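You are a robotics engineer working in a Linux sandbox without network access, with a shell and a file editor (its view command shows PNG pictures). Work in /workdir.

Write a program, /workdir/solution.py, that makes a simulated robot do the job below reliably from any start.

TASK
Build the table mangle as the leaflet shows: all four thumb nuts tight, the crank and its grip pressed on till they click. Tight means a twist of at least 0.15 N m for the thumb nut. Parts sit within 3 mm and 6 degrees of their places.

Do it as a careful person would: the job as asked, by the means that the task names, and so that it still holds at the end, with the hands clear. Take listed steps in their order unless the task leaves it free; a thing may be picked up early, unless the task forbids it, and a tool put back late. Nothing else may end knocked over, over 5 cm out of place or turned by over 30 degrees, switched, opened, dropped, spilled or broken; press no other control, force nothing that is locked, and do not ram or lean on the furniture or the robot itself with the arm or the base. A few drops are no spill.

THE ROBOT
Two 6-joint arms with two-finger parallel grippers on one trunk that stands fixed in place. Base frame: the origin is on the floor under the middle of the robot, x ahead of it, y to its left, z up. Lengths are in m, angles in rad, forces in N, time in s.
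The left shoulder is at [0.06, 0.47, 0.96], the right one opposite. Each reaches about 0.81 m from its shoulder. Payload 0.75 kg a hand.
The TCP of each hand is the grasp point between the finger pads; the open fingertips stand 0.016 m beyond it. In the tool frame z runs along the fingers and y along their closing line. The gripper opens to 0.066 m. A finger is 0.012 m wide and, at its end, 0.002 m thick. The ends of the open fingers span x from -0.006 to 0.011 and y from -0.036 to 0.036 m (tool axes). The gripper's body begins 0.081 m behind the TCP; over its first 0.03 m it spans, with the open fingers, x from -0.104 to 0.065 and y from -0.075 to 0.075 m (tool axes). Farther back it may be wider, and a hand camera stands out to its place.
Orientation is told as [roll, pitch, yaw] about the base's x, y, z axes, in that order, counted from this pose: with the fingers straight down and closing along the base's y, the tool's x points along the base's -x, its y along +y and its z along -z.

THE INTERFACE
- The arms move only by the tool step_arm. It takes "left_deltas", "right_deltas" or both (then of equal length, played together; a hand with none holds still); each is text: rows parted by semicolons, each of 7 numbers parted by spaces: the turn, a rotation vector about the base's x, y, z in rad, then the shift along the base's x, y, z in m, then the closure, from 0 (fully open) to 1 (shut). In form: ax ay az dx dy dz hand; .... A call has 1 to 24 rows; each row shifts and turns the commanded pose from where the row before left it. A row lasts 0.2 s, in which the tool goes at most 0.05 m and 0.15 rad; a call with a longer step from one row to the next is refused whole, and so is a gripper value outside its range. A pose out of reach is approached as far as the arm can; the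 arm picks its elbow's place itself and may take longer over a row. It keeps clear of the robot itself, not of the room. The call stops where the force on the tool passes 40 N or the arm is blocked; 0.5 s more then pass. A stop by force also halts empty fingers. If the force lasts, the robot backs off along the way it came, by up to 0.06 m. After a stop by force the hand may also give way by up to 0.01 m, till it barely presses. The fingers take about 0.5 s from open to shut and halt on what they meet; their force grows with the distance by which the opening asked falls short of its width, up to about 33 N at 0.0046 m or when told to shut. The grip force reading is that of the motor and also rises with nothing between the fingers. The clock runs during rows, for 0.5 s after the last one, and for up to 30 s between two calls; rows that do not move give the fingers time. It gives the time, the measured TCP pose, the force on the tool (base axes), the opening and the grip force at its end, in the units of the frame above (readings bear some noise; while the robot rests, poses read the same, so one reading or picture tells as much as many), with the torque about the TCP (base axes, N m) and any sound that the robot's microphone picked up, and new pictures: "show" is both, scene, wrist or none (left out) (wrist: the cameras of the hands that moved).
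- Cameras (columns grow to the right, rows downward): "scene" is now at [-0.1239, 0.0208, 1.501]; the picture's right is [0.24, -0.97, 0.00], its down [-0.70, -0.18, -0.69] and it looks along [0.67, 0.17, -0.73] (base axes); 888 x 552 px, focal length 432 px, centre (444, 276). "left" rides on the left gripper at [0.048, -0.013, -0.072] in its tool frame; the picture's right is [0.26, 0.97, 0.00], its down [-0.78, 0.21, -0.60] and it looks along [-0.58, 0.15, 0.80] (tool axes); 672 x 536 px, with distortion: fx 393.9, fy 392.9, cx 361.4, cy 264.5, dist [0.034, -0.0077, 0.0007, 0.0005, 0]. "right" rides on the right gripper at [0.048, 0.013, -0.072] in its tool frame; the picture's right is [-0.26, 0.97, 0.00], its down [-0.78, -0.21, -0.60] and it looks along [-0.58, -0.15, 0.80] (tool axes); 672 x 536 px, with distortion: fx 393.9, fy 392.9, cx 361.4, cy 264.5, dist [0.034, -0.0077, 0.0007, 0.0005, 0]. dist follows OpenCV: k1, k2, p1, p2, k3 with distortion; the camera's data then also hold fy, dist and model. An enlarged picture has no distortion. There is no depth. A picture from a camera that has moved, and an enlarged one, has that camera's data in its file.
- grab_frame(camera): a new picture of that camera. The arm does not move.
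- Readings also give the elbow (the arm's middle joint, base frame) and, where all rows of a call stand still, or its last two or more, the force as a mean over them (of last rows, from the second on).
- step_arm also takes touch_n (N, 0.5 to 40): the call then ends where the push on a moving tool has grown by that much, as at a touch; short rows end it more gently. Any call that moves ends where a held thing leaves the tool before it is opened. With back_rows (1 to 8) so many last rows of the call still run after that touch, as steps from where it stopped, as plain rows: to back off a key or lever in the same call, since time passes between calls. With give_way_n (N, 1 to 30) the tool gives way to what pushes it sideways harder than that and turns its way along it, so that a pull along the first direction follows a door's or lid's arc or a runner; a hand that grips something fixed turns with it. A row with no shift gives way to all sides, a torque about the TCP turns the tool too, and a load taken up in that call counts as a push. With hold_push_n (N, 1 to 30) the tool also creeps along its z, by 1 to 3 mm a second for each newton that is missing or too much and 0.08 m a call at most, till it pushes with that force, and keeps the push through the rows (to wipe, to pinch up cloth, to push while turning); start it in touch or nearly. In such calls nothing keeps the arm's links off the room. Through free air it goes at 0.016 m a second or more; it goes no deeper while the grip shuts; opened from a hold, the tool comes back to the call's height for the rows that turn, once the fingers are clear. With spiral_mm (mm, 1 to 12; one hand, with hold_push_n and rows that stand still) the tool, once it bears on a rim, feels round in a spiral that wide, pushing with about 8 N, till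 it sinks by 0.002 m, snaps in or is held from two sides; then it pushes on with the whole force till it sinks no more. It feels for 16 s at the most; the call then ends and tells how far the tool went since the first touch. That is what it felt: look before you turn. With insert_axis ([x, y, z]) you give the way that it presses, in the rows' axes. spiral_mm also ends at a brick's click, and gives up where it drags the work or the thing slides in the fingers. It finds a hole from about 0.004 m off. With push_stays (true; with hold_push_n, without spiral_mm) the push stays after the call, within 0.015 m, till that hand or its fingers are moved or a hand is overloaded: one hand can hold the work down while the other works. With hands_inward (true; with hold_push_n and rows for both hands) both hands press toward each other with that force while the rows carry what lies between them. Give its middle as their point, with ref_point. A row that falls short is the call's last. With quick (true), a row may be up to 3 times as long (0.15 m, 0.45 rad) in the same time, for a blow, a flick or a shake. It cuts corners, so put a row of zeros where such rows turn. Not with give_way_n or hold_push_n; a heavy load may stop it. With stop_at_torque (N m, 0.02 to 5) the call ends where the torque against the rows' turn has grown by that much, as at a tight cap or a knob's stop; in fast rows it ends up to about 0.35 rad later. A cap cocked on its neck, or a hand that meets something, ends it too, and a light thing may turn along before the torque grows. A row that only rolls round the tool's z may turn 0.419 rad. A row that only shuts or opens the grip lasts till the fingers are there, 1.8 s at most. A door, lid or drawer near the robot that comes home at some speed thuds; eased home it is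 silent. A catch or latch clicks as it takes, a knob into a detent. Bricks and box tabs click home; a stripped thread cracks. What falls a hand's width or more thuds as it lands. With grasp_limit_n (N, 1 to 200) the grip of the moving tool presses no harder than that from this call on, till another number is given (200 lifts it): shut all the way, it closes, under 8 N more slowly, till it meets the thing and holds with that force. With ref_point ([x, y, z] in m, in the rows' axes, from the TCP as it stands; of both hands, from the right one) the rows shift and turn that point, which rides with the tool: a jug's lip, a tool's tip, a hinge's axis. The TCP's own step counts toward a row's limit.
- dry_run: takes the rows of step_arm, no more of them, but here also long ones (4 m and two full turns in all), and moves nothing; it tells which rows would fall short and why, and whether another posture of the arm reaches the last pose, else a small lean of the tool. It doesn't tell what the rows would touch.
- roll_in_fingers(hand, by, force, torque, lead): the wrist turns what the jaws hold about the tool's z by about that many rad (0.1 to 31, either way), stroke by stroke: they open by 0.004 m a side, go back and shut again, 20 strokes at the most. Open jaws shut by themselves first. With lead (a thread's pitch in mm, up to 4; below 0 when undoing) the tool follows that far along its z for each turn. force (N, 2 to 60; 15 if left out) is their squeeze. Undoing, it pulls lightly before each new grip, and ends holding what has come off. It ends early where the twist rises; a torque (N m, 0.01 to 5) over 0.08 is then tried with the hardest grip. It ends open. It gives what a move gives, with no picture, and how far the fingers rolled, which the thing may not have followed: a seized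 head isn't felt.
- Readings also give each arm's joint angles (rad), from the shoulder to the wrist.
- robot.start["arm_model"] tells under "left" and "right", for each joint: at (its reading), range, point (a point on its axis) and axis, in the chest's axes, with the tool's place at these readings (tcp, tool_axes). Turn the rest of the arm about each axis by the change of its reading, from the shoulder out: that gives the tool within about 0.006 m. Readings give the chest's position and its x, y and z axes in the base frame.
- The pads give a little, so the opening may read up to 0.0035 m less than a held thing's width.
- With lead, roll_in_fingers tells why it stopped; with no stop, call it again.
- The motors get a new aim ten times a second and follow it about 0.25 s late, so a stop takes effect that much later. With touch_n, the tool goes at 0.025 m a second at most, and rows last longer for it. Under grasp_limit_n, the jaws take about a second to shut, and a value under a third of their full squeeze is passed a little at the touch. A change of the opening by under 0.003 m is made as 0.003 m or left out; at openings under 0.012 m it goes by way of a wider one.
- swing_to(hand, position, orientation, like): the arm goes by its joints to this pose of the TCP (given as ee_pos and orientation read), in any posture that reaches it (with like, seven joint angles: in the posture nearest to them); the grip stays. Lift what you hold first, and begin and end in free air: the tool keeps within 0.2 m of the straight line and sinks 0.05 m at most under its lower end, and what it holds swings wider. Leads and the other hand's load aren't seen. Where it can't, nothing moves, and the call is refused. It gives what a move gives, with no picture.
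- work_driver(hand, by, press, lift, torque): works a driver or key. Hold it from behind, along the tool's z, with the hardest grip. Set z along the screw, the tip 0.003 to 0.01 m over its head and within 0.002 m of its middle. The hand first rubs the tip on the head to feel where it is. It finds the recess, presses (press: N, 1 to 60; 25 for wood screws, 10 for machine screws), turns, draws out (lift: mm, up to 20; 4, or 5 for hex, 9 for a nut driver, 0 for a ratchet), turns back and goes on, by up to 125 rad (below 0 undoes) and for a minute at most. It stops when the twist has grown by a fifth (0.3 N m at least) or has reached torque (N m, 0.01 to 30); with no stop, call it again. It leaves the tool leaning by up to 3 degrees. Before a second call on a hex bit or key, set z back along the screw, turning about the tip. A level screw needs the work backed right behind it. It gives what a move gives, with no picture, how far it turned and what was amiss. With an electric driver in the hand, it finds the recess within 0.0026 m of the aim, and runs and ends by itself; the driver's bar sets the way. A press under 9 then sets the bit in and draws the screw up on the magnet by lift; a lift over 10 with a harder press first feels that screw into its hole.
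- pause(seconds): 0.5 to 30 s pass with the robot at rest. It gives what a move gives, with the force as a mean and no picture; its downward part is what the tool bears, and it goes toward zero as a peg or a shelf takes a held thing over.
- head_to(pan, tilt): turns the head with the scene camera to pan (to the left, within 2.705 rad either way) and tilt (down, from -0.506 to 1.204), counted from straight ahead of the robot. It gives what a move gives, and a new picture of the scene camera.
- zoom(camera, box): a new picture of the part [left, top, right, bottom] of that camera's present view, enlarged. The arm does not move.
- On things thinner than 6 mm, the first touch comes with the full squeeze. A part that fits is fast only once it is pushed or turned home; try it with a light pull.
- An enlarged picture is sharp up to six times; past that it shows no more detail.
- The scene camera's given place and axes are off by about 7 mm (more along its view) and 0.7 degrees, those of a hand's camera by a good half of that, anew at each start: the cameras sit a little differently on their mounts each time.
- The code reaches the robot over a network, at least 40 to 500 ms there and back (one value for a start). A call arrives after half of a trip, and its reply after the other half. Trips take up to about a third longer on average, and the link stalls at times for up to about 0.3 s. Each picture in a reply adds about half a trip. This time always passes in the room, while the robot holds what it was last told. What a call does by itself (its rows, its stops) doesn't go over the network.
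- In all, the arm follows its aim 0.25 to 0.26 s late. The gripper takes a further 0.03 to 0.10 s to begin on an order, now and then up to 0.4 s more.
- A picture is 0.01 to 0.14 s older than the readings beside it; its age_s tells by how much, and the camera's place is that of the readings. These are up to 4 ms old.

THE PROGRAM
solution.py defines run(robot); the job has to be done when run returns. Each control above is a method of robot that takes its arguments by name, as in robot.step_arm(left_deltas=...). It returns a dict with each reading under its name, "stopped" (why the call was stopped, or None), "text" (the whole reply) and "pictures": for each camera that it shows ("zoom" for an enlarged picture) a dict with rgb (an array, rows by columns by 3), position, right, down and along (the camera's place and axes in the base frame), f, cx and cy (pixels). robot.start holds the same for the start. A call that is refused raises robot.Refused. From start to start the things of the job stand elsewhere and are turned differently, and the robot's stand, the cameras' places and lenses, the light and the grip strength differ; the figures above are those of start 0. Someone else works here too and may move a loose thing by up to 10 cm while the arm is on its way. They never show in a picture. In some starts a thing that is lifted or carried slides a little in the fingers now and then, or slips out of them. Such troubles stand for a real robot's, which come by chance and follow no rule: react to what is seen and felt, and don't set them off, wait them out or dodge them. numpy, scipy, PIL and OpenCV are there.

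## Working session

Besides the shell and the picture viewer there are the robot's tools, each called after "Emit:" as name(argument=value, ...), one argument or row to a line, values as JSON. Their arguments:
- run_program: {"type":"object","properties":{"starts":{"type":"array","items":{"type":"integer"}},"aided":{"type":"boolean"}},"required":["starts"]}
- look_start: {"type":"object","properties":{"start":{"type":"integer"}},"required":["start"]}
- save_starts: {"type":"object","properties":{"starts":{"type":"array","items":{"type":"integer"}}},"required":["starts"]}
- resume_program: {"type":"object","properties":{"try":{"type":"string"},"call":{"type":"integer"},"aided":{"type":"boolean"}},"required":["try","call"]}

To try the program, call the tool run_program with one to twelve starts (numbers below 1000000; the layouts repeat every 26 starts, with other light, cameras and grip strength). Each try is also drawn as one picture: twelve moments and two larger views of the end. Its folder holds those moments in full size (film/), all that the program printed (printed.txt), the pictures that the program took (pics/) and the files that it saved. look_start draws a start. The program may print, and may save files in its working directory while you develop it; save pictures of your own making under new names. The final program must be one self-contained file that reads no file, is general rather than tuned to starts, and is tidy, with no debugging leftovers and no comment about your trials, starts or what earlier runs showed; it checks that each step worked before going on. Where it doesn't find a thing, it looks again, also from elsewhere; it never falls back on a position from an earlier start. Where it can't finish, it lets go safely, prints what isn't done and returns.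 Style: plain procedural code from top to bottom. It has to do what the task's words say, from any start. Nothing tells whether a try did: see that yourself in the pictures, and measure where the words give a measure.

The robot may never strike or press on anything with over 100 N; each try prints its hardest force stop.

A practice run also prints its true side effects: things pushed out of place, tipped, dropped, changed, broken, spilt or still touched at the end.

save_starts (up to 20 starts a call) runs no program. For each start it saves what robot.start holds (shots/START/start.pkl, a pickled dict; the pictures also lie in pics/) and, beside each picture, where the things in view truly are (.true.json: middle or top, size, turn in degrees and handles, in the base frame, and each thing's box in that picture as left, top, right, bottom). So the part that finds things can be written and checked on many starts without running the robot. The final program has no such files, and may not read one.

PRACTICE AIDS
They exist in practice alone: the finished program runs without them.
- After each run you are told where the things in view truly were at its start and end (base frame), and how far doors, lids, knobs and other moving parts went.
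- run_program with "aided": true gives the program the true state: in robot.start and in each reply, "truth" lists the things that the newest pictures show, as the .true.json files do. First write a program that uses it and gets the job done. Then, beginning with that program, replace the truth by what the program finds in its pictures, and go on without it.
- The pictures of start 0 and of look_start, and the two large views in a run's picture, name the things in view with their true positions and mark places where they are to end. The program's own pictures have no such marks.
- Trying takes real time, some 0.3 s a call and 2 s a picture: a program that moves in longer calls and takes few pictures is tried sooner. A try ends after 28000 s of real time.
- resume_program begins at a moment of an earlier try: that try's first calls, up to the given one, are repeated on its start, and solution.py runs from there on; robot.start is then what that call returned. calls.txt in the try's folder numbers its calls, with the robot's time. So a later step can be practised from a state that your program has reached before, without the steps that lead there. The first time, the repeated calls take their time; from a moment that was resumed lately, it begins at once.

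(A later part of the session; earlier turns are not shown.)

```bash
cd /workdir && cat src/60_plan.py src/70_survey.py
```

```text
# ---------------------------------------------------------------- planning

HOVER = 45 * MM
NEVER = 1e4
RELAY_COST = 6.0
LEAST_ROOM = 0.6 * MM
GRASPS, CLEAR = {}, {}


def grasps_of(name):
    """All grasps of a kind of part: the tool's poses in the part's frame, their widths and costs."""
    if name not in GRASPS:
        rows = []
        for centre, line, width, depth, cost in KINDS[name]["pinches"]:
            for y in (line, -line):
                x = unit(np.cross(y, Z if abs(y[2]) < 0.9 else Y))
                for spin in spins(Y, 36):
                    R = np.column_stack([x, y, np.cross(x, y)]) @ spin
                    if name not in ("drive roller", "top roller") or R[2, 2] < -0.7:
                        rows.append((pose(np.array(centre) * MM + R @ (depth * MM * Z - TIP), R), width * MM, cost))
        GRASPS[name] = [np.array(column) for column in zip(*rows)]
    return GRASPS[name]


def posture_cost(hand, T, floor):
    """How awkward the poses T are for an arm; NEVER where it can't reach or dips under the floor."""
    q, left = joints_for(hand, T)
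    margin = np.minimum(q - JOINT_RANGE[:, 0], JOINT_RANGE[:, 1] - q)
    corners = np.vstack([SHAPES["palm"]["corners"], SHAPES["wrist"]["corners"]])
    lowest = T[..., 2, 3] + (T[..., 2, :3] @ corners.T).min(-1)
    tight = (ramp(margin, np.array([0, 0, 0, 0.8, 0.45, 0.5]) + 1e-6, 0) ** 2).sum(-1)
    cost = 2 * tight + 4 * ramp(left, 0.045, 0.008) ** 2 + 0.6 * np.arccos(np.clip(-T[..., 2, 2], -1, 1)) ** 2 \
        + 0.04 * (q[..., 3] ** 2 + q[..., 5] ** 2)
    return np.where((left > 0.008) & (margin.min(-1) > 0.04) & (lowest > floor + 3 * MM), cost, NEVER)


def room_at(hand, T, width, obstacles, limit=5 * MM):
    """How much room the hand has at a pose. Its body, being less surely placed, counts as nearer."""
    q = reachable(hand, T)
    if q is None:
        return -1.0
    for k, body in enumerate(bodies(hand, q, width, T)[:5]):
        scale = 1 if k < 2 else 2.5
        limit = gap_to(body, obstacles, limit * scale) / scale
        if limit <= 0:
            break
    return limit


def backed(T, distance):
    return T @ pose(-distance * Z)


def room_cost(room):
    return NEVER if room < LEAST_ROOM else 2.5 * ramp(room, 3.2 * MM, 1.0 * MM) ** 2 + 8 * (room < MM)


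def opening_for(hand, T, width, obstacles):
    """How wide to open at a grasp, and the room that leaves on the way in or out."""
    best = (-1.0, width)
    for extra in (14 * MM, 10 * MM, 6.5 * MM):
        room = 5 * MM
        for distance in (0, 10 * MM, 22 * MM, HOVER):
            room = room_at(hand, backed(T, distance), min(width + extra, OPENING), obstacles, room) if room > best[0] else room
        best = max(best, (room, min(width + extra, OPENING)))
        if room > 3.2 * MM:
            break
    return best[1], best[0]


def stop_cost(hand, stop, grasp, width, obstacles, part):
    """What it costs to take or leave a part at a stop, and to move it along the stop's way."""
    T = stop["pose"] @ grasp
    if room_at(hand, T, width + 6.5 * MM, obstacles, MM) < LEAST_ROOM:
        return NEVER
    room = opening_for(hand, T, width, obstacles + part)[1]
    for distance in np.linspace(0, stop["travel"], 2 + int(stop["travel"] / (25 * MM)))[1:]:
        room = room_at(hand, pose(stop["way"] * distance) @ T, width, obstacles, room) if room >= LEAST_ROOM else room
    return room_cost(room)


def free_spots(cell, part, obstacles):
    """A few places on the board with room for a part, where the arms reach well."""
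    radius, spots = part["shape"]["radius"], []
    points = np.vstack([carry(t["pose"], t["shape"]["wire"]) for t in obstacles if t["name"] in KINDS or t["name"] in ("holders", "base")])
    grid = np.array([(x, y, 0) for x in np.arange(-0.225, 0.07, 0.01) for y in np.arange(-0.365, 0.37, 0.01)])
    room = cKDTree(points[:, :2]).query(grid[:, :2])[0] - radius
    for thing in obstacles:
        if thing["name"] in ("base", "drip pan"):
            local = carry(inverse(thing["pose"]), grid)[:, :2]
            room[np.all((local > thing["shape"]["low"][:2]) & (local < thing["shape"]["high"][:2]), axis=1)] = -1
    reaches = np.array([np.linalg.norm((grid - hand["shoulder"])[:, :2], axis=1) for hand in cell["hands"].values()])
    inside = np.array([edge_distance(point) for point in grid]) > radius + 6 * MM
    for reach, count in ((reaches.max(0), 3), (reaches[0], 1), (reaches[1], 1)):
        cost = np.where(inside & (room > 6 * MM), 10 * np.maximum(reach, 0.5) + 1.5 * ramp(room, 0.035, 0) ** 2, NEVER)
        for _ in range(count):
            for spot_ in spots:
                cost[np.linalg.norm(grid - spot_, axis=1) < 0.035] = NEVER
            if cost.min() < NEVER:
                spots.append(grid[cost.argmin()])
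    return spots


def lift_for(cell, part):
    """How far a part has to be lifted to come free. Only on the base can it be between guides."""
    lift, others = HOVER, without(cell["things"], part)
    while np.all(np.abs(middle_of(part)[:2]) < [0.06, 0.113]) and gap_to(dict(part, pose=pose((lift - 12 * MM) * Z) @ part["pose"]), others, 3 * MM) < 3 * MM:
        lift += 10 * MM
    return lift


def lowered(name, R, place):
    """The pose of a part, turned by R, that touches the board at a place."""
    T = centred(name, R, place)
    return pose(-Z * carry(T, SHAPES[name]["corners"])[:, 2].min()) @ T


def resting_poses(cell, part, obstacles):
    if part["name"].endswith("roller"):
        return KINDS[part["name"]]["homes"]
    return [lowered(part["name"], R, place) for place in free_spots(cell, part, obstacles) for R in lying_turns(part["name"], 12)]


def cheapest_chain(cost, own, rests):
    """The cheapest series of (stop, arm, grasp) from the first stop, by way of rests, to a goal."""
    goals = 1 + rests
    levels = [cost[goals:].min(0)]
    leaving = []
    for _ in range(2 if rests else 0):
        leaving.append((cost[1:goals] + own + levels[-1]).reshape(rests, -1))
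        levels.append(np.minimum(levels[0], (cost[1:goals] + RELAY_COST + leaving[-1].min(1)[:, None, None]).min(0)))
    total = cost[0] + own + levels[-1]
    (arm, grasp), stop, chain = np.unravel_index(total.argmin(), total.shape), 0, []
    for level in range(len(levels) - 1, -1, -1):
        chain.append((stop, arm, grasp))
        if levels[level][arm, grasp] >= levels[0][arm, grasp]:
            return total.min(), chain + [(goals + cost[goals:, arm, grasp].argmin(), arm, grasp)]
        rest = (cost[1:goals, arm, grasp] + leaving[level - 1].min(1)).argmin()
        chain.append((1 + rest, arm, grasp))
        stop, (arm, grasp) = 1 + rest, np.unravel_index(leaving[level - 1][rest].argmin(), total.shape)


def rough_costs(hands, stop, grasps, widths):
    """What each grasp costs each arm at a stop, going only by its reach and by the board under the fingers."""
    T, floor = stop["pose"] @ grasps, stop.get("floor", 0.0)
    tips = T[:, 2, 3] + T[:, 2, :3] @ TIP - np.abs(T[:, 2, 1]) * (widths / 2 + 4 * MM) - np.abs(T[:, 2, 0]) * 4.5 * MM
    possible = (T[:, 2, 2] < 0.15) & (tips > floor) & (widths > stop.get("width", 0))
    cost = np.full((len(hands), len(grasps)), NEVER, np.float32)
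    for arm, hand in enumerate(hands):
        cost[arm, possible] = stop["cost"] + np.maximum(*(posture_cost(hand, pose(stop["way"] * distance) @ T[possible], floor)
                                                          for distance in (0, stop["travel"])))
    return cost


def fits_round(name, g):
    """Whether the hand, in the part's grasp number g, stays clear of the part itself."""
    if (name, g) not in CLEAR:
        T, width = grasps_of(name)[0][g], grasps_of(name)[1][g] + 2.4 * MM
        hand = [thing_at("left finger", T @ pose(Y * width / 2)), thing_at("right finger", T @ pose(-Y * width / 2)), thing_at("palm", T)]
        CLEAR[name, g] = gap_to(thing_at(name, np.eye(4)), hand, MM) > 0.3 * MM
    return CLEAR[name, g]


def best_chain(cost, own, rests, extra_cost, limit):
    """The cheapest chain and its cost. Only entries that matter get their extra cost, which is slow to find."""
    checked = np.zeros(cost.shape, bool)
    cost += np.float32(0.15)
    for count in range(3000):
        if count % 50 == 0:
            columns = np.nonzero((cost.min(1) < NEVER / 2).sum(0) > 1)[0]
            table = np.ascontiguousarray(cost[:, :, columns])
        total, chain = cheapest_chain(table, own[columns].astype(np.float32), rests) if len(columns) else (NEVER, [])
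        if total > limit:
            break
        unchecked = [(k, arm, column) for k, arm, column in chain if not checked[k, arm, columns[column]]]
        if not unchecked:
            return total, [(k, arm, columns[column]) for k, arm, column in chain]
        for k, arm, column in sorted(unchecked, key=lambda entry: 0 < entry[0] <= rests):
            entry = (k, arm, columns[column])
            extra = extra_cost(*entry)
            cost[entry] += extra - 0.15
            checked[entry], table[:, :, column] = True, cost[:, :, columns[column]]
            if cost[entry] > NEVER / 2:
                break
    return NEVER, None


def plan(cell, part, goals):
    """How to get a part to one of the goals, putting it down on the way for a new grasp where needed.

    Gives the hand, the grasp and its width for the first stretch, and the goal or the resting pose at
    which that stretch ends. None if there is no way.
    """
    hands, obstacles = list(cell["hands"].values()), without(cell["things"], part) + screens_of(cell)[:3]
    grasps, widths, own = grasps_of(part["name"])
    holder = next((k for k, hand in enumerate(hands) if hand["held"] is part), None)
    if holder is not None:
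        grasps, widths, own = np.r_[grasps, [inverse(hands[holder]["grasp"])]], np.r_[widths, hands[holder]["pinch"]], np.r_[own, NEVER]
    known, route = {}, None

    def extra_cost(k, arm, g):
        if k == 0 and holder is not None:
            return 0.0
        if own[g] < NEVER and not fits_round(part["name"], g):
            cost[:, :, g] = NEVER
            return 0.0
        key = (k == 0, arm, round(widths[g], 4), np.round(stops[k]["pose"] @ grasps[g], 4).tobytes())
        if key not in known:
            known[key] = stop_cost(hands[arm], stops[k], grasps[g], widths[g], obstacles, [dict(part, pose=stops[k]["pose"])] * int(own[g] < NEVER))
        return known[key]

    for with_rests in (False, True):
        rests = resting_poses(cell, part, obstacles) if with_rests else []
        stops = [{"pose": T, "way": Z, "travel": HOVER, "cost": 0.0} for T in [part["pose"]] + rests] + goals
        stops[0]["travel"] = lift_for(cell, part)
        stops[0]["floor"] = -10 * MM if edge_distance(middle_of(part)) < part["shape"]["radius"] + 15 * MM else 0.0
        cost = np.array([rough_costs(hands, stop, grasps, widths) for stop in stops])
        if holder is not None:
            cost[0] = NEVER
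            cost[0, holder, -1] = -NEVER
        for grasp, arm in part.get("failed", []):
            cost[0, arm] += 1.0 * (np.abs(grasps - grasp).max((1, 2)) < 0.3) * (holder is None)
        total, chain = best_chain(cost, own, len(rests), extra_cost, route["cost"] if route else NEVER / 2)
        if chain:
            k, arm, g = chain[1]
            route = {"hand": hands[arm], "grasp": grasps[g], "width": widths[g], "stop": stops[k], "cost": total, "stretches": len(chain) // 2}
        if total < RELAY_COST + 2:
            break
    return route


def arm_room(cell, hand, q, obstacles, limit):
    parts = bodies(hand, q)
    held = [dict(hand["held"], pose=parts[2]["pose"] @ hand["grasp"])] if hand["held"] else []
    for body in held + parts[:5]:
        limit = gap_to(body, obstacles, limit)
    return limit


def joint_line(hand, a, b):
    """Points on the straight line between two postures, one for each row."""
    poses = [links(hand, a + (b - a) * share)[2] for share in np.linspace(0, 1, 9)]
    count = 1 + int(8 * max(max(norm(Q[:3, 3] - P[:3, 3]) / 0.03, norm(turn_vector(Q[:3, :3] @ P[:3, :3].T)) / 0.115) for P, Q in zip(poses, poses[1:])))
    return [a + (b - a) * k / count for k in range(1, count + 1)]


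def travel(cell, hand, goal):
    """Takes the arm through free air to a posture, raising it from the shoulder as far as is needed."""
    obstacles = without(cell["things"], hand["held"]) + screens_of(cell, hand)
    ends = [(links(hand, q)[2][:3, 3], arm_room(cell, hand, q, obstacles, 0.025)) for q in (hand["q"], goal)]
    tucks = [np.array([0, -a, b, 0, 0, 0]) for a, b in ((0, 0), (0.08, 0), (0.18, 0), (0.32, 0.05), (0.5, 0.2), (0.75, 0.4))]
    best = (-np.inf, None)
    for up, down in sorted(((a, b) for a in tucks for b in tucks), key=lambda pair: -1.3 * pair[0][1] - pair[1][1] + abs(pair[0][1] - pair[1][1])):
        corners, path, spare = [hand["q"], hand["q"] + up, goal + down, goal], [], 0.0
        for a, b in zip(corners, corners[1:]):
            path += joint_line(hand, a, b) + [b] * (b is not goal) if norm(b - a) > 1e-9 else []
        for q in path[:-1]:
            point = links(hand, q)[2][:3, 3]
            needed = min([0.022] + [room - 3 * MM + 0.15 * norm(point - end) for end, room in ends])
            spare = min(spare, arm_room(cell, hand, q, obstacles, 0.025) - needed)
            if spare <= best[0]:
                break
        if spare > best[0]:
            best = (spare, path)
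        if spare >= 0:
            break
    return not follow(cell, hand, best[1] or [goal])["stopped"]


# ---------------------------------------------------------------- getting to know the bench

PARKED = {"left": np.array([-1.0, -0.45, 2.0, 0, 1.5, 0]), "right": np.array([-0.15, -0.45, 2.0, 0, 1.5, 0])}
BENCH_HEIGHT = 0.75


def park(cell, hand):
    if np.abs(hand["q"] - PARKED[hand["side"]]).max() > 0.15:
        travel(cell, hand, PARKED[hand["side"]])


def other_hand(cell, hand):
    return cell["hands"]["left" if hand["side"] == "right" else "right"]


def corners_of(x, y, z):
    return np.array([(a, b, c) for a in x for b in y for c in z]) * MM


def find_bench(cell):
    """Finds the board in the head's picture and makes the middle of the base the origin."""
    view = view_of(take_readings(cell, cell["robot"].grab_frame(camera="scene"))["pictures"]["scene"])
    bench = [thing_at(name, np.eye(4)) for name in ("board", "holders", "base")]
    aim, fits = on_level(view, view["centre"], BENCH_HEIGHT), []
    for x in (-0.2, -0.1, 0, 0.1, 0.2):
        for y in (-0.12, 0, 0.12):
            guess = dict(view, pose=pose(-aim - [x, y, 0]) @ view["told"], rides=True)
            fits.append(search(guess, bench, rig={"pivot": guess["pose"][:3, 3], "cov": spread((45, 45, 15), 0.7)}, count=2))
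    fit = max(fits, key=lambda fit: fit["score"] * min(1.0, fit["counts"].sum() / 300))
    if fit["score"] < 0.35:
        return False
    found = fit["views"][0]["pose"]
    cell["origin"] = view["told"][:3, 3] - found[:3, 3]
    cell["scene"] = {"pose": found, "f": view["f"], "centre": view["centre"], "size": view["valid"].shape[::-1], "fix": found @ inverse(view["told"])}
    cell["things"], cell["mounted"]["base", 0] = bench, bench[2]
    for hand in cell["hands"].values():
        hand["shoulder"] = hand["shoulder"] - cell["origin"]
        hand["read"] = pose(-cell["origin"]) @ hand["read"]
    return True


def board_views(cell):
    """Three enlarged pictures of the board, with both arms out of the way."""
    for hand in cell["hands"].values():
        park(cell, hand)
    views = [dict(scene_view(cell, corners_of((-245, 125), y, (0, 30))), rides=True) for y in ((120, 395), (-140, 200), (-395, -120))]
    fit = match(views, fixed(cell["things"]), screens_of(cell), {"pivot": views[0]["pose"][:3, 3], "cov": spread(5, 0.4)}, (10, 6, 4))
    cell["scene"].update(pose=fit["lift"] @ cell["scene"]["pose"], fix=fit["lift"] @ cell["scene"]["fix"])
    return [dict(view, rides=False) for view in fit["views"]]


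def survey(cell):
    """Looks over the board from the head, forgets the loose parts that are gone and finds those that are missing."""
    views = board_views(cell)
    for thing in [thing for thing in cell["things"] if thing["name"] in KINDS and not thing.get("mounted") and not thing.get("rides")]:
        fit = match(views, [thing], without(cell["things"], thing) + screens_of(cell), None, (4,), gap=3.0)
        if fit["counts"][0] > 40 and fit["score"] < 0.25:
            cell["things"] = without(cell["things"], thing)
    for _ in range(2):
        find_parts(views, cell["things"], screens_of(cell))


def mangle_view(cell, y):
    """A picture from the head of a stretch of the mangle. Where the mangle has slid as a whole, that is noted."""
    base, built = cell["mounted"]["base", 0], [thing for thing in cell["things"] if thing.get("mounted") or thing["name"] == "base"]
    view = scene_view(cell, carry(base["pose"], corners_of((-60, 60), y, (0, 150))))
    rig = {"pivot": base["pose"][:3, 3], "cov": spread((5, 5, 0.01), (0.01, 0.01, 1.5))}
    fit = search(dict(view, rides=True), fixed(built), screens_of(cell) + without(cell["things"], *built), rig)
    if fit["score"] > 0.35 and norm(fit["steps"][0] * [1, 1, 1, 0, 0, 0.1]) > 1.5 * MM:
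        for thing in built:
            thing["pose"] = inverse(fit["lift"]) @ thing["pose"]
    return view


def inspect(cell, parts):
    """Looks from the head at how parts sit in the mangle, with both arms out of the way."""
    for hand in cell["hands"].values():
        park(cell, hand)
    views = [dict(mangle_view(cell, y), rides=True) for y in ((-150, 0), (0, 115))]
    things = parts + fixed(without(cell["things"], *parts))
    fit = match(views, things, screens_of(cell), {"pivot": views[0]["pose"][:3, 3], "cov": spread(1.5, 0.1)}, (10, 6, 4))
    for part, found, score, count in zip(parts, fit["things"], fit["scores"], fit["counts"]):
        if count > 30:
            part.update(pose=found["pose"] if score > 0.28 else part["pose"], score=max(score, part["score"]))


def viewpoint(cell, hand, point, distance, spin=0.0):
    """A posture from which the hand's camera looks at a point, or None."""
    obstacles, camera, options = cell["things"] + screens_of(cell, hand), hand["mount"], []
    outward = unit((point - hand["shoulder"]) * [1, 1, 0])
    for lean in np.arange(-20, 61, 10) * DEG:
        for roll in spin + np.arange(-30, 31, 15) * DEG:
            R = turn(np.cross(outward, Z) * lean) @ turn_between(X, outward) @ FINGERS_DOWN @ turn(roll * Z)
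            T = pose(point - R @ (camera[:3, 3] + distance * camera[:3, 2]), R)
            options.append((float(posture_cost(hand, T, 0)) + abs(roll - spin) + 2 * angle_between(R @ camera[:3, 2], -Z) ** 2, T))
    for cost, T in sorted(options, key=lambda option: option[0]):
        if cost < NEVER and room_at(hand, T, hand["width"], obstacles, 0.03) >= 0.03:
            return reachable(hand, T)
    return None


def scout(cell, hand, point, distance=0.33, spin=0.0):
    """Looks at a place with a hand's camera and takes note of missing parts there."""
    q = viewpoint(cell, hand, point, distance, spin)
    if q is not None:
        park(cell, other_hand(cell, hand))
        travel(cell, hand, q)
        hand["calibrated"] = hand.get("calibrated") or calibrate_mount(cell, hand)
        view = look(cell, hand)
        if view and missing(cell["things"]):
            find_parts([view], cell["things"], screens_of(cell, hand) + bodies(hand, T=tool(hand))[:2])


def search_bench(cell, name):
    """Looks for a part from the head, then with the hands all over the bench."""
    survey(cell)
    for x, y in ((60, 300), (60, -300), (-150, 290), (-150, -290), (0, 0), (-170, 0), (190, 300), (190, -300)):
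        point = np.array([x, y, 0]) * MM
        for spin in (0, 1.2, -1.2):
            if not loose_parts(cell, name):
                scout(cell, min(cell["hands"].values(), key=lambda hand: norm(point - hand["shoulder"])), point, 0.3, spin)


def look_again(cell, parts):
    """Forgets parts that can't be taken as they seem to lie, and looks at their places from close by."""
    for part in parts:
        point = middle_of(part)
        forget(cell, part)
        for spin in (0, 1.2, -1.2):
            if not any(norm(middle_of(thing) - point) < 0.03 for thing in loose_parts(cell, part["name"])):
                scout(cell, min(cell["hands"].values(), key=lambda hand: norm(point - hand["shoulder"])), point, 0.24, spin)


def loose_parts(cell, name):
    return [thing for thing in cell["things"] if thing["name"] == name and not thing.get("mounted")]


def set_up(robot):
    """Finds the bench and the parts, and lets both hands learn where they truly are."""
    cell = {"robot": robot, "origin": np.zeros(3), "chest": np.array(robot.start["chest position"]), "things": [], "mounted": {}, "sounds": "",
            "hands": {side: new_hand(side, robot.start) for side in ("left", "right")}}
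    for side, hand in cell["hands"].items():
        raised = hand["q"] - [0, 0.2, 0, 0, 0, 0]
        follow(cell, hand, joint_line(hand, hand["q"], raised) + joint_line(hand, raised, PARKED[side]))
    pan, tilt = robot.start["head pan, tilt"]
    for turn_by, nod in ((0, 0), (0.15, 0.1), (-0.15, 0.1), (0, -0.15)):
        if turn_by or nod:
            robot.head_to(pan=pan + turn_by, tilt=min(tilt + nod, 1.2))
        if find_bench(cell):
            survey(cell)
            for side, y in (("right", -0.25), ("left", 0.27)):
                for x, spin in ((-0.12, 0), (0.02, 1.2), (0.02, -1.2)):
                    scout(cell, cell["hands"][side], np.array([x, y, 0]), spin=spin)
            return cell
    return None
```

```bash
cd /workdir && cat src/80_handle.py src/83_nuts.py
```

```text
# ---------------------------------------------------------------- taking and leaving parts

def obstacles_for(cell, hand):
    return without(cell["things"], hand["held"]) + screens_of(cell)[:3]


def forget(cell, part):
    cell["things"] = without(cell["things"], part)


def confirm(cell, hand, part):
    """Looks at a loose part from close by. False if it doesn't lie as it was thought to."""
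    before = part["pose"]
    part["cov"] = LEANING if part["leaning"] else RESTING
    view = look(cell, hand, [part])
    if view is None:
        return False
    others = without(cell["things"], part) + screens_of(cell, hand)
    fingers = bodies(hand, T=tool(hand))[:2]
    if part["shape"]["radius"] < 0.05:
        mask = colour_masks(view, others + fingers)[KINDS[part["name"]]["colour"]].astype(np.float32)
        free = (view["valid"] > silhouette(view, fingers)).astype(np.float32)
        now = fitted(view, part, others + fingers, mask, free)
        rival = identify(view, part["name"], project(view, middle_of(part))[0], others + fingers, mask, free, now["rating"] < 0.45)
        if rival and rival["rating"] > max(0.3, now["rating"] + 0.04) and gap_to(rival, [t for t in others if t["name"] in KINDS], MM) > -3 * MM:
            part.update(pose=rival["pose"], leaning=rival["leaning"], score=1.0, cov=LEANING if rival["leaning"] else RESTING)
        elif now["rating"] < 0.2:
            part["score"] = 0.0
    if part["score"] < 0.3:
        forget(cell, part)
        find_parts([view], cell["things"], screens_of(cell, hand) + fingers)
        return False
    return norm(middle_of(part) - carry(before, part["shape"]["middle"])) < 8 * MM and norm(turn_vector(part["pose"][:3, :3] @ before[:3, :3].T)) < 12 * DEG


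def pinched(hand, part, grasp):
    """The part's pose in the tool's frame once the fingers have centred and squared it."""
    T = inverse(tool(hand)) @ part["pose"]
    middle, line, axis = carry(T @ grasp, TIP), T[:3, :3] @ grasp[:3, 1], T[:3, :3] @ KINDS[part["name"]].get("axis", grasp[:3, 1])
    squared = turn_between(axis, unit(axis * [1, 0, 1])) if abs(axis[1]) < 0.5 else turn_between(line, Y)
    return nudge(np.r_[0, -middle[1], 0, turn_vector(squared)], middle) @ T


def holds(hand):
    return hand["width"] > max(0.6 * hand["pinch"] - 2 * MM, 0.4 * MM) or hand["pinch"] < 4 * MM


def let_go(cell, hand, width):
    part = hand["held"]
    relax(cell, hand)
    if part:
        hand["held"], part["rides"] = None, False
    set_fingers(cell, hand, width)


def withdraw(cell, hand, distance=HOVER):
    glide(cell, hand, backed(tool(hand), 12 * MM), 5 * MM)
    glide(cell, hand, backed(tool(hand), distance - 12 * MM), 12 * MM)


def reach_for(cell, hand, part, grasp, width):
    """Brings the open fingers round a part. False if the part isn't as it was thought to be."""
    park(cell, other_hand(cell, hand))
    set_fingers(cell, hand, OPENING)
    for _ in range(2):
        q = reachable(hand, backed(part["pose"] @ grasp, HOVER))
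        if q is None or not travel(cell, hand, q):
            return False
        if norm(rig_of(hand)["cov"].diagonal()[:3]) < (9 * MM) ** 2:
            break
        look(cell, hand)
    if not (look(cell, hand, [part]) if part.get("mounted") or part.pop("astray", False) else confirm(cell, hand, part)):
        return False
    opening, room = opening_for(hand, part["pose"] @ grasp, width, obstacles_for(cell, hand))
    if room < 0.5 * MM:
        return False
    set_fingers(cell, hand, opening)
    for distance in (16 * MM, 0):
        glide(cell, hand, backed(part["pose"] @ grasp, distance), 6 * MM)
        for _ in range(3):
            if not look(cell, hand, [part]) or part["score"] < 0.25 and part["count"] > 30:
                withdraw(cell, hand, HOVER - distance)
                return False
            goal, loose = backed(part["pose"] @ grasp, distance), tool(hand)[:3, 2] if distance else tool(hand)[:3, 1] * 0.5
            miss = norm(misfit(hand, goal, TIP, 0.02, loose)[1])
            if miss > 1.0 * MM:
                settle(cell, hand, goal, 0.8 * MM, TIP, 0.02, loose)
            if miss < 3 * MM:
                break
    return True


def pick(cell, part, route):
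    """Takes a part as the route says and lifts it. False if that didn't work."""
    hand, grasp, width = route["hand"], route["grasp"], route["width"]
    part.setdefault("failed", []).append((grasp, list(cell["hands"]).index(hand["side"])))
    if not reach_for(cell, hand, part, grasp, width):
        return False
    opening = hand["width"]
    hand.update(pinch=width, grasp=pinched(hand, part, grasp))
    set_fingers(cell, hand, 0.0)
    if not holds(hand) or hand["width"] > width + 3 * MM:
        let_go(cell, hand, opening)
        withdraw(cell, hand)
        return False
    R = block_diag(*[tool(hand)[:3, :3]] * 2)
    hand["held"] = part
    part.update(rides=True, failed=[], leaning=False, best=0.6, cov=R @ spread((1.2, 0.5, 1.2), (2.5, 3, 1.5)) @ R.T)
    carry_along(hand)
    glide(cell, hand, pose(lift_for(cell, part) * Z) @ tool(hand), 6 * MM)
    return still_held(cell, hand)


def still_held(cell, hand, focus=()):
    """Looks at what the hand holds. If it has slipped out, the hand opens and the part counts as missing."""
    part = hand["held"]
    part["cov"] = part["cov"] + slip_of(hand, 0.7, 1.2)
    if holds(hand):
        look(cell, hand, focus)
        if holds(hand) and (hand["pinch"] > 4 * MM or part.get("score", 1) > 0.25):
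            return True
    hand["held"] = None
    forget(cell, part)
    set_fingers(cell, hand, min(OPENING, hand["pinch"] + 10 * MM))
    return False


def put_down(cell, hand, rest):
    """Leaves the held part at a resting pose."""
    part = hand["held"]

    def target(height):
        return pose(height * Z) @ rest @ inverse(hand["grasp"])

    q = reachable(hand, target(HOVER))
    if q is None or not travel(cell, hand, q) or not still_held(cell, hand):
        return
    glide(cell, hand, target(8 * MM))
    if not still_held(cell, hand):
        return
    settle(cell, hand, target(5 * MM), 1.5 * MM)
    glide(cell, hand, target(-1.5 * MM), 3 * MM, contact=True)
    opening = opening_for(hand, tool(hand), hand["pinch"], obstacles_for(cell, hand))[0]
    let_go(cell, hand, opening)
    part.update(pose=pose((middle_of(part) - carry(rest, part["shape"]["middle"])) * [1, 1, 0]) @ rest, cov=RESTING)
    withdraw(cell, hand)


def set_aside(cell, hand):
    """Lowers the held part onto a free spot just as it hangs, and lets go."""
    part, obstacles = hand["held"], obstacles_for(cell, hand)
    rests = [lowered(part["name"], yaw @ part["pose"][:3, :3], place) for place in free_spots(cell, part, obstacles) for yaw in spins(Z, 12)]
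    rests = [pose(height * MM * Z) @ T for height in (0, 5, 12) for T in rests]
    for rest in rests:
        T = rest @ inverse(hand["grasp"])
        if hand["held"] and posture_cost(hand, pose(HOVER * Z) @ T, 0) < NEVER and room_at(hand, T, hand["pinch"] + 6 * MM, obstacles) > LEAST_ROOM:
            put_down(cell, hand, rest)
    part["leaning"] = True


# ---------------------------------------------------------------- turning the thumb nuts

PITCH = 1.0 * MM
NUT_WIDTH = 21.6 * MM
NUT_OPENING = 29.5 * MM
NUT_SEAT = 167.3 * MM
NUT_POINT = np.array([2.8, 0, 16]) * MM
ORBIT = 0.3
ROLL_FRICTION = 0.05
TIGHT = 0.18


def around_nut(nut, R):
    """The tool's pose, turned by R, that has the nut between the fingertips. Leaning, they reach higher and farther."""
    return pose(carry(nut["pose"], (13.5 + 6 * R[2, 2]) * MM * Z) + 1.5 * MM * R[:, 2] * [1, 1, 0] - R @ NUT_POINT, R)


def orbit(cell, hand, nut, angle, sink=0.0):
    """Swings the tool clockwise round a nut's axis."""
    centre = middle_of(nut)
    return glide(cell, hand, pose(-sink * Z) @ about(centre, -angle * nut["pose"][:3, 2]) @ tool(hand), 6 * MM, centre, contact=True)


def turning_stance(cell, nut):
    """The hand that turns a nut, and its orientation: as upright as its reach allows."""
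    obstacles, options = without(cell["things"], nut) + screens_of(cell)[:3], []
    for hand in cell["hands"].values():
        outward = unit((middle_of(nut) - hand["shoulder"]) * [1, 1, 0])
        for lean in np.arange(0, 64, 3) * DEG:
            for yaw in np.arange(-60, 61, 15) * DEG:
                R = turn(yaw * Z) @ turn(np.cross(outward, Z) * lean) @ turn_between(X, outward) @ FINGERS_DOWN
                poses = np.array([around_nut(nut, turn(angle * Z) @ R) for angle in (-ORBIT, 0, ORBIT)])
                options.append((posture_cost(hand, poses, 0).max() + 8 * lean + 0.3 * abs(yaw), hand, R, poses))
    for room in (2 * MM, LEAST_ROOM):
        for cost, hand, R, poses in sorted(options, key=lambda option: option[0]):
            if cost < NEVER and all(room_at(hand, T, NUT_OPENING, obstacles) > room for T in poses):
                return hand, R
    return None, None


def swing_room(cell, hand, nut, R):
    """How far the wrist may roll each way with the fingertips staying on the nut's rim."""
    obstacles = without(obstacles_for(cell, hand), nut)
    for swing in np.arange(0.8, 0.25, -0.05):
        poses = [around_nut(nut, R) @ pose(R=turn(share * swing * Z)) for share in (-1, -0.5, 0.5, 1)]
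        if all(abs(T[2, 1]) < 0.22 and room_at(hand, T, NUT_OPENING, obstacles) > 1.5 * MM for T in poses):
            return swing
    return 0.25


def watch_nut(cell, hand, nut):
    """How high the nut stands over its seat, or None if the pictures don't show it on its stud."""
    for _ in range(2):
        nut["cov"] = spread((0.7, 0.7, 1.5), 1.5)
        if look(cell, hand, [nut]) and nut["score"] > 0.3:
            return nut["pose"][2, 3] - NUT_SEAT
    return None


def spin(cell, hand, nut, R, drop):
    """Spins a nut down its thread by about so much, in quick strokes of the wrist with a light grip."""
    loose, light = closure_for(NUT_OPENING), closure_for(NUT_WIDTH - 3 * MM)
    swing = swing_room(cell, hand, nut, R)
    strokes = 2 if swing > 0.41 else 3
    rolls, closures = zip(*([(-swing, loose), (-swing, light), (swing, light), (swing, light), (swing, loose)] * strokes + [(0, loose)]))
    gain = strokes * 2 * swing * -R[2, 2] / (2 * np.pi) * PITCH
    for _ in range(int(drop / gain + 0.8)):
        settle(cell, hand, around_nut(nut, R), 1.8 * MM, NUT_POINT, 0.01, 0.5 * Z)
        send(cell, hand, [hand["aim"] + [0, 0, 0, 0, 0, hand["sign"] * roll] for roll in rolls], closures, quick=True)
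        nut["pose"] = pose(-0.8 * min(gain, max(nut["pose"][2, 3] - NUT_SEAT, 0)) * Z) @ nut["pose"]


def wrench(cell, hand, nut, R, least):
    """One stroke round the nut's own axis with the hardest grip, of at least so many steps. Gives the twist that it took."""
    start, twist = around_nut(nut, turn(ORBIT * Z) @ R) @ pose(-0.8 * MM * X), 0.0
    glide(cell, hand, start, 10 * MM, middle_of(nut))
    settle(cell, hand, start, 1.4 * MM, NUT_POINT, 0.01, 0.5 * Z)
    set_fingers(cell, hand, 0.0)
    for count in range(4):
        if hand["width"] > NUT_WIDTH - 2.5 * MM and (count < least or twist < TIGHT):
            orbit(cell, hand, nut, ORBIT / 2)
            twist = max(twist, (-hand["wrench"][3:] @ hand["read"][:3, 2] - ROLL_FRICTION) / -R[2, 2])
    let_go(cell, hand, NUT_OPENING)
    return twist


def screw_on(cell, nut):
    """Spins a nut that stands on its stud down till it stops, then tightens it. False if that doesn't work."""
    hand, R = turning_stance(cell, nut)
    nut["cov"] = spread((0.7, 0.7, 1.2), 1.5)
    if hand is None or not reach_for(cell, hand, nut, inverse(nut["pose"]) @ around_nut(nut, R), NUT_WIDTH):
        return False
    set_fingers(cell, hand, NUT_OPENING)
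    height, stalls, tight = nut["pose"][2, 3] - NUT_SEAT, 0, False
    while not tight and stalls < 5 and height is not None:
        drop = np.clip(height, 0.8 * MM, 2 * MM)
        spin(cell, hand, nut, R, drop)
        before, height = height, watch_nut(cell, hand, nut)
        if height is not None and before - height < 0.4 * drop:
            stalls += 1
            if height < 3.5 * MM:
                first = wrench(cell, hand, nut, R, 4)
                tight = first > TIGHT / 2 and wrench(cell, hand, nut, R, 1) > TIGHT and (first > TIGHT or wrench(cell, hand, nut, R, 1) > TIGHT)
                glide(cell, hand, around_nut(nut, R), 10 * MM, middle_of(nut))
    withdraw(cell, hand)
    nut["tight"] = tight
    return tight
```

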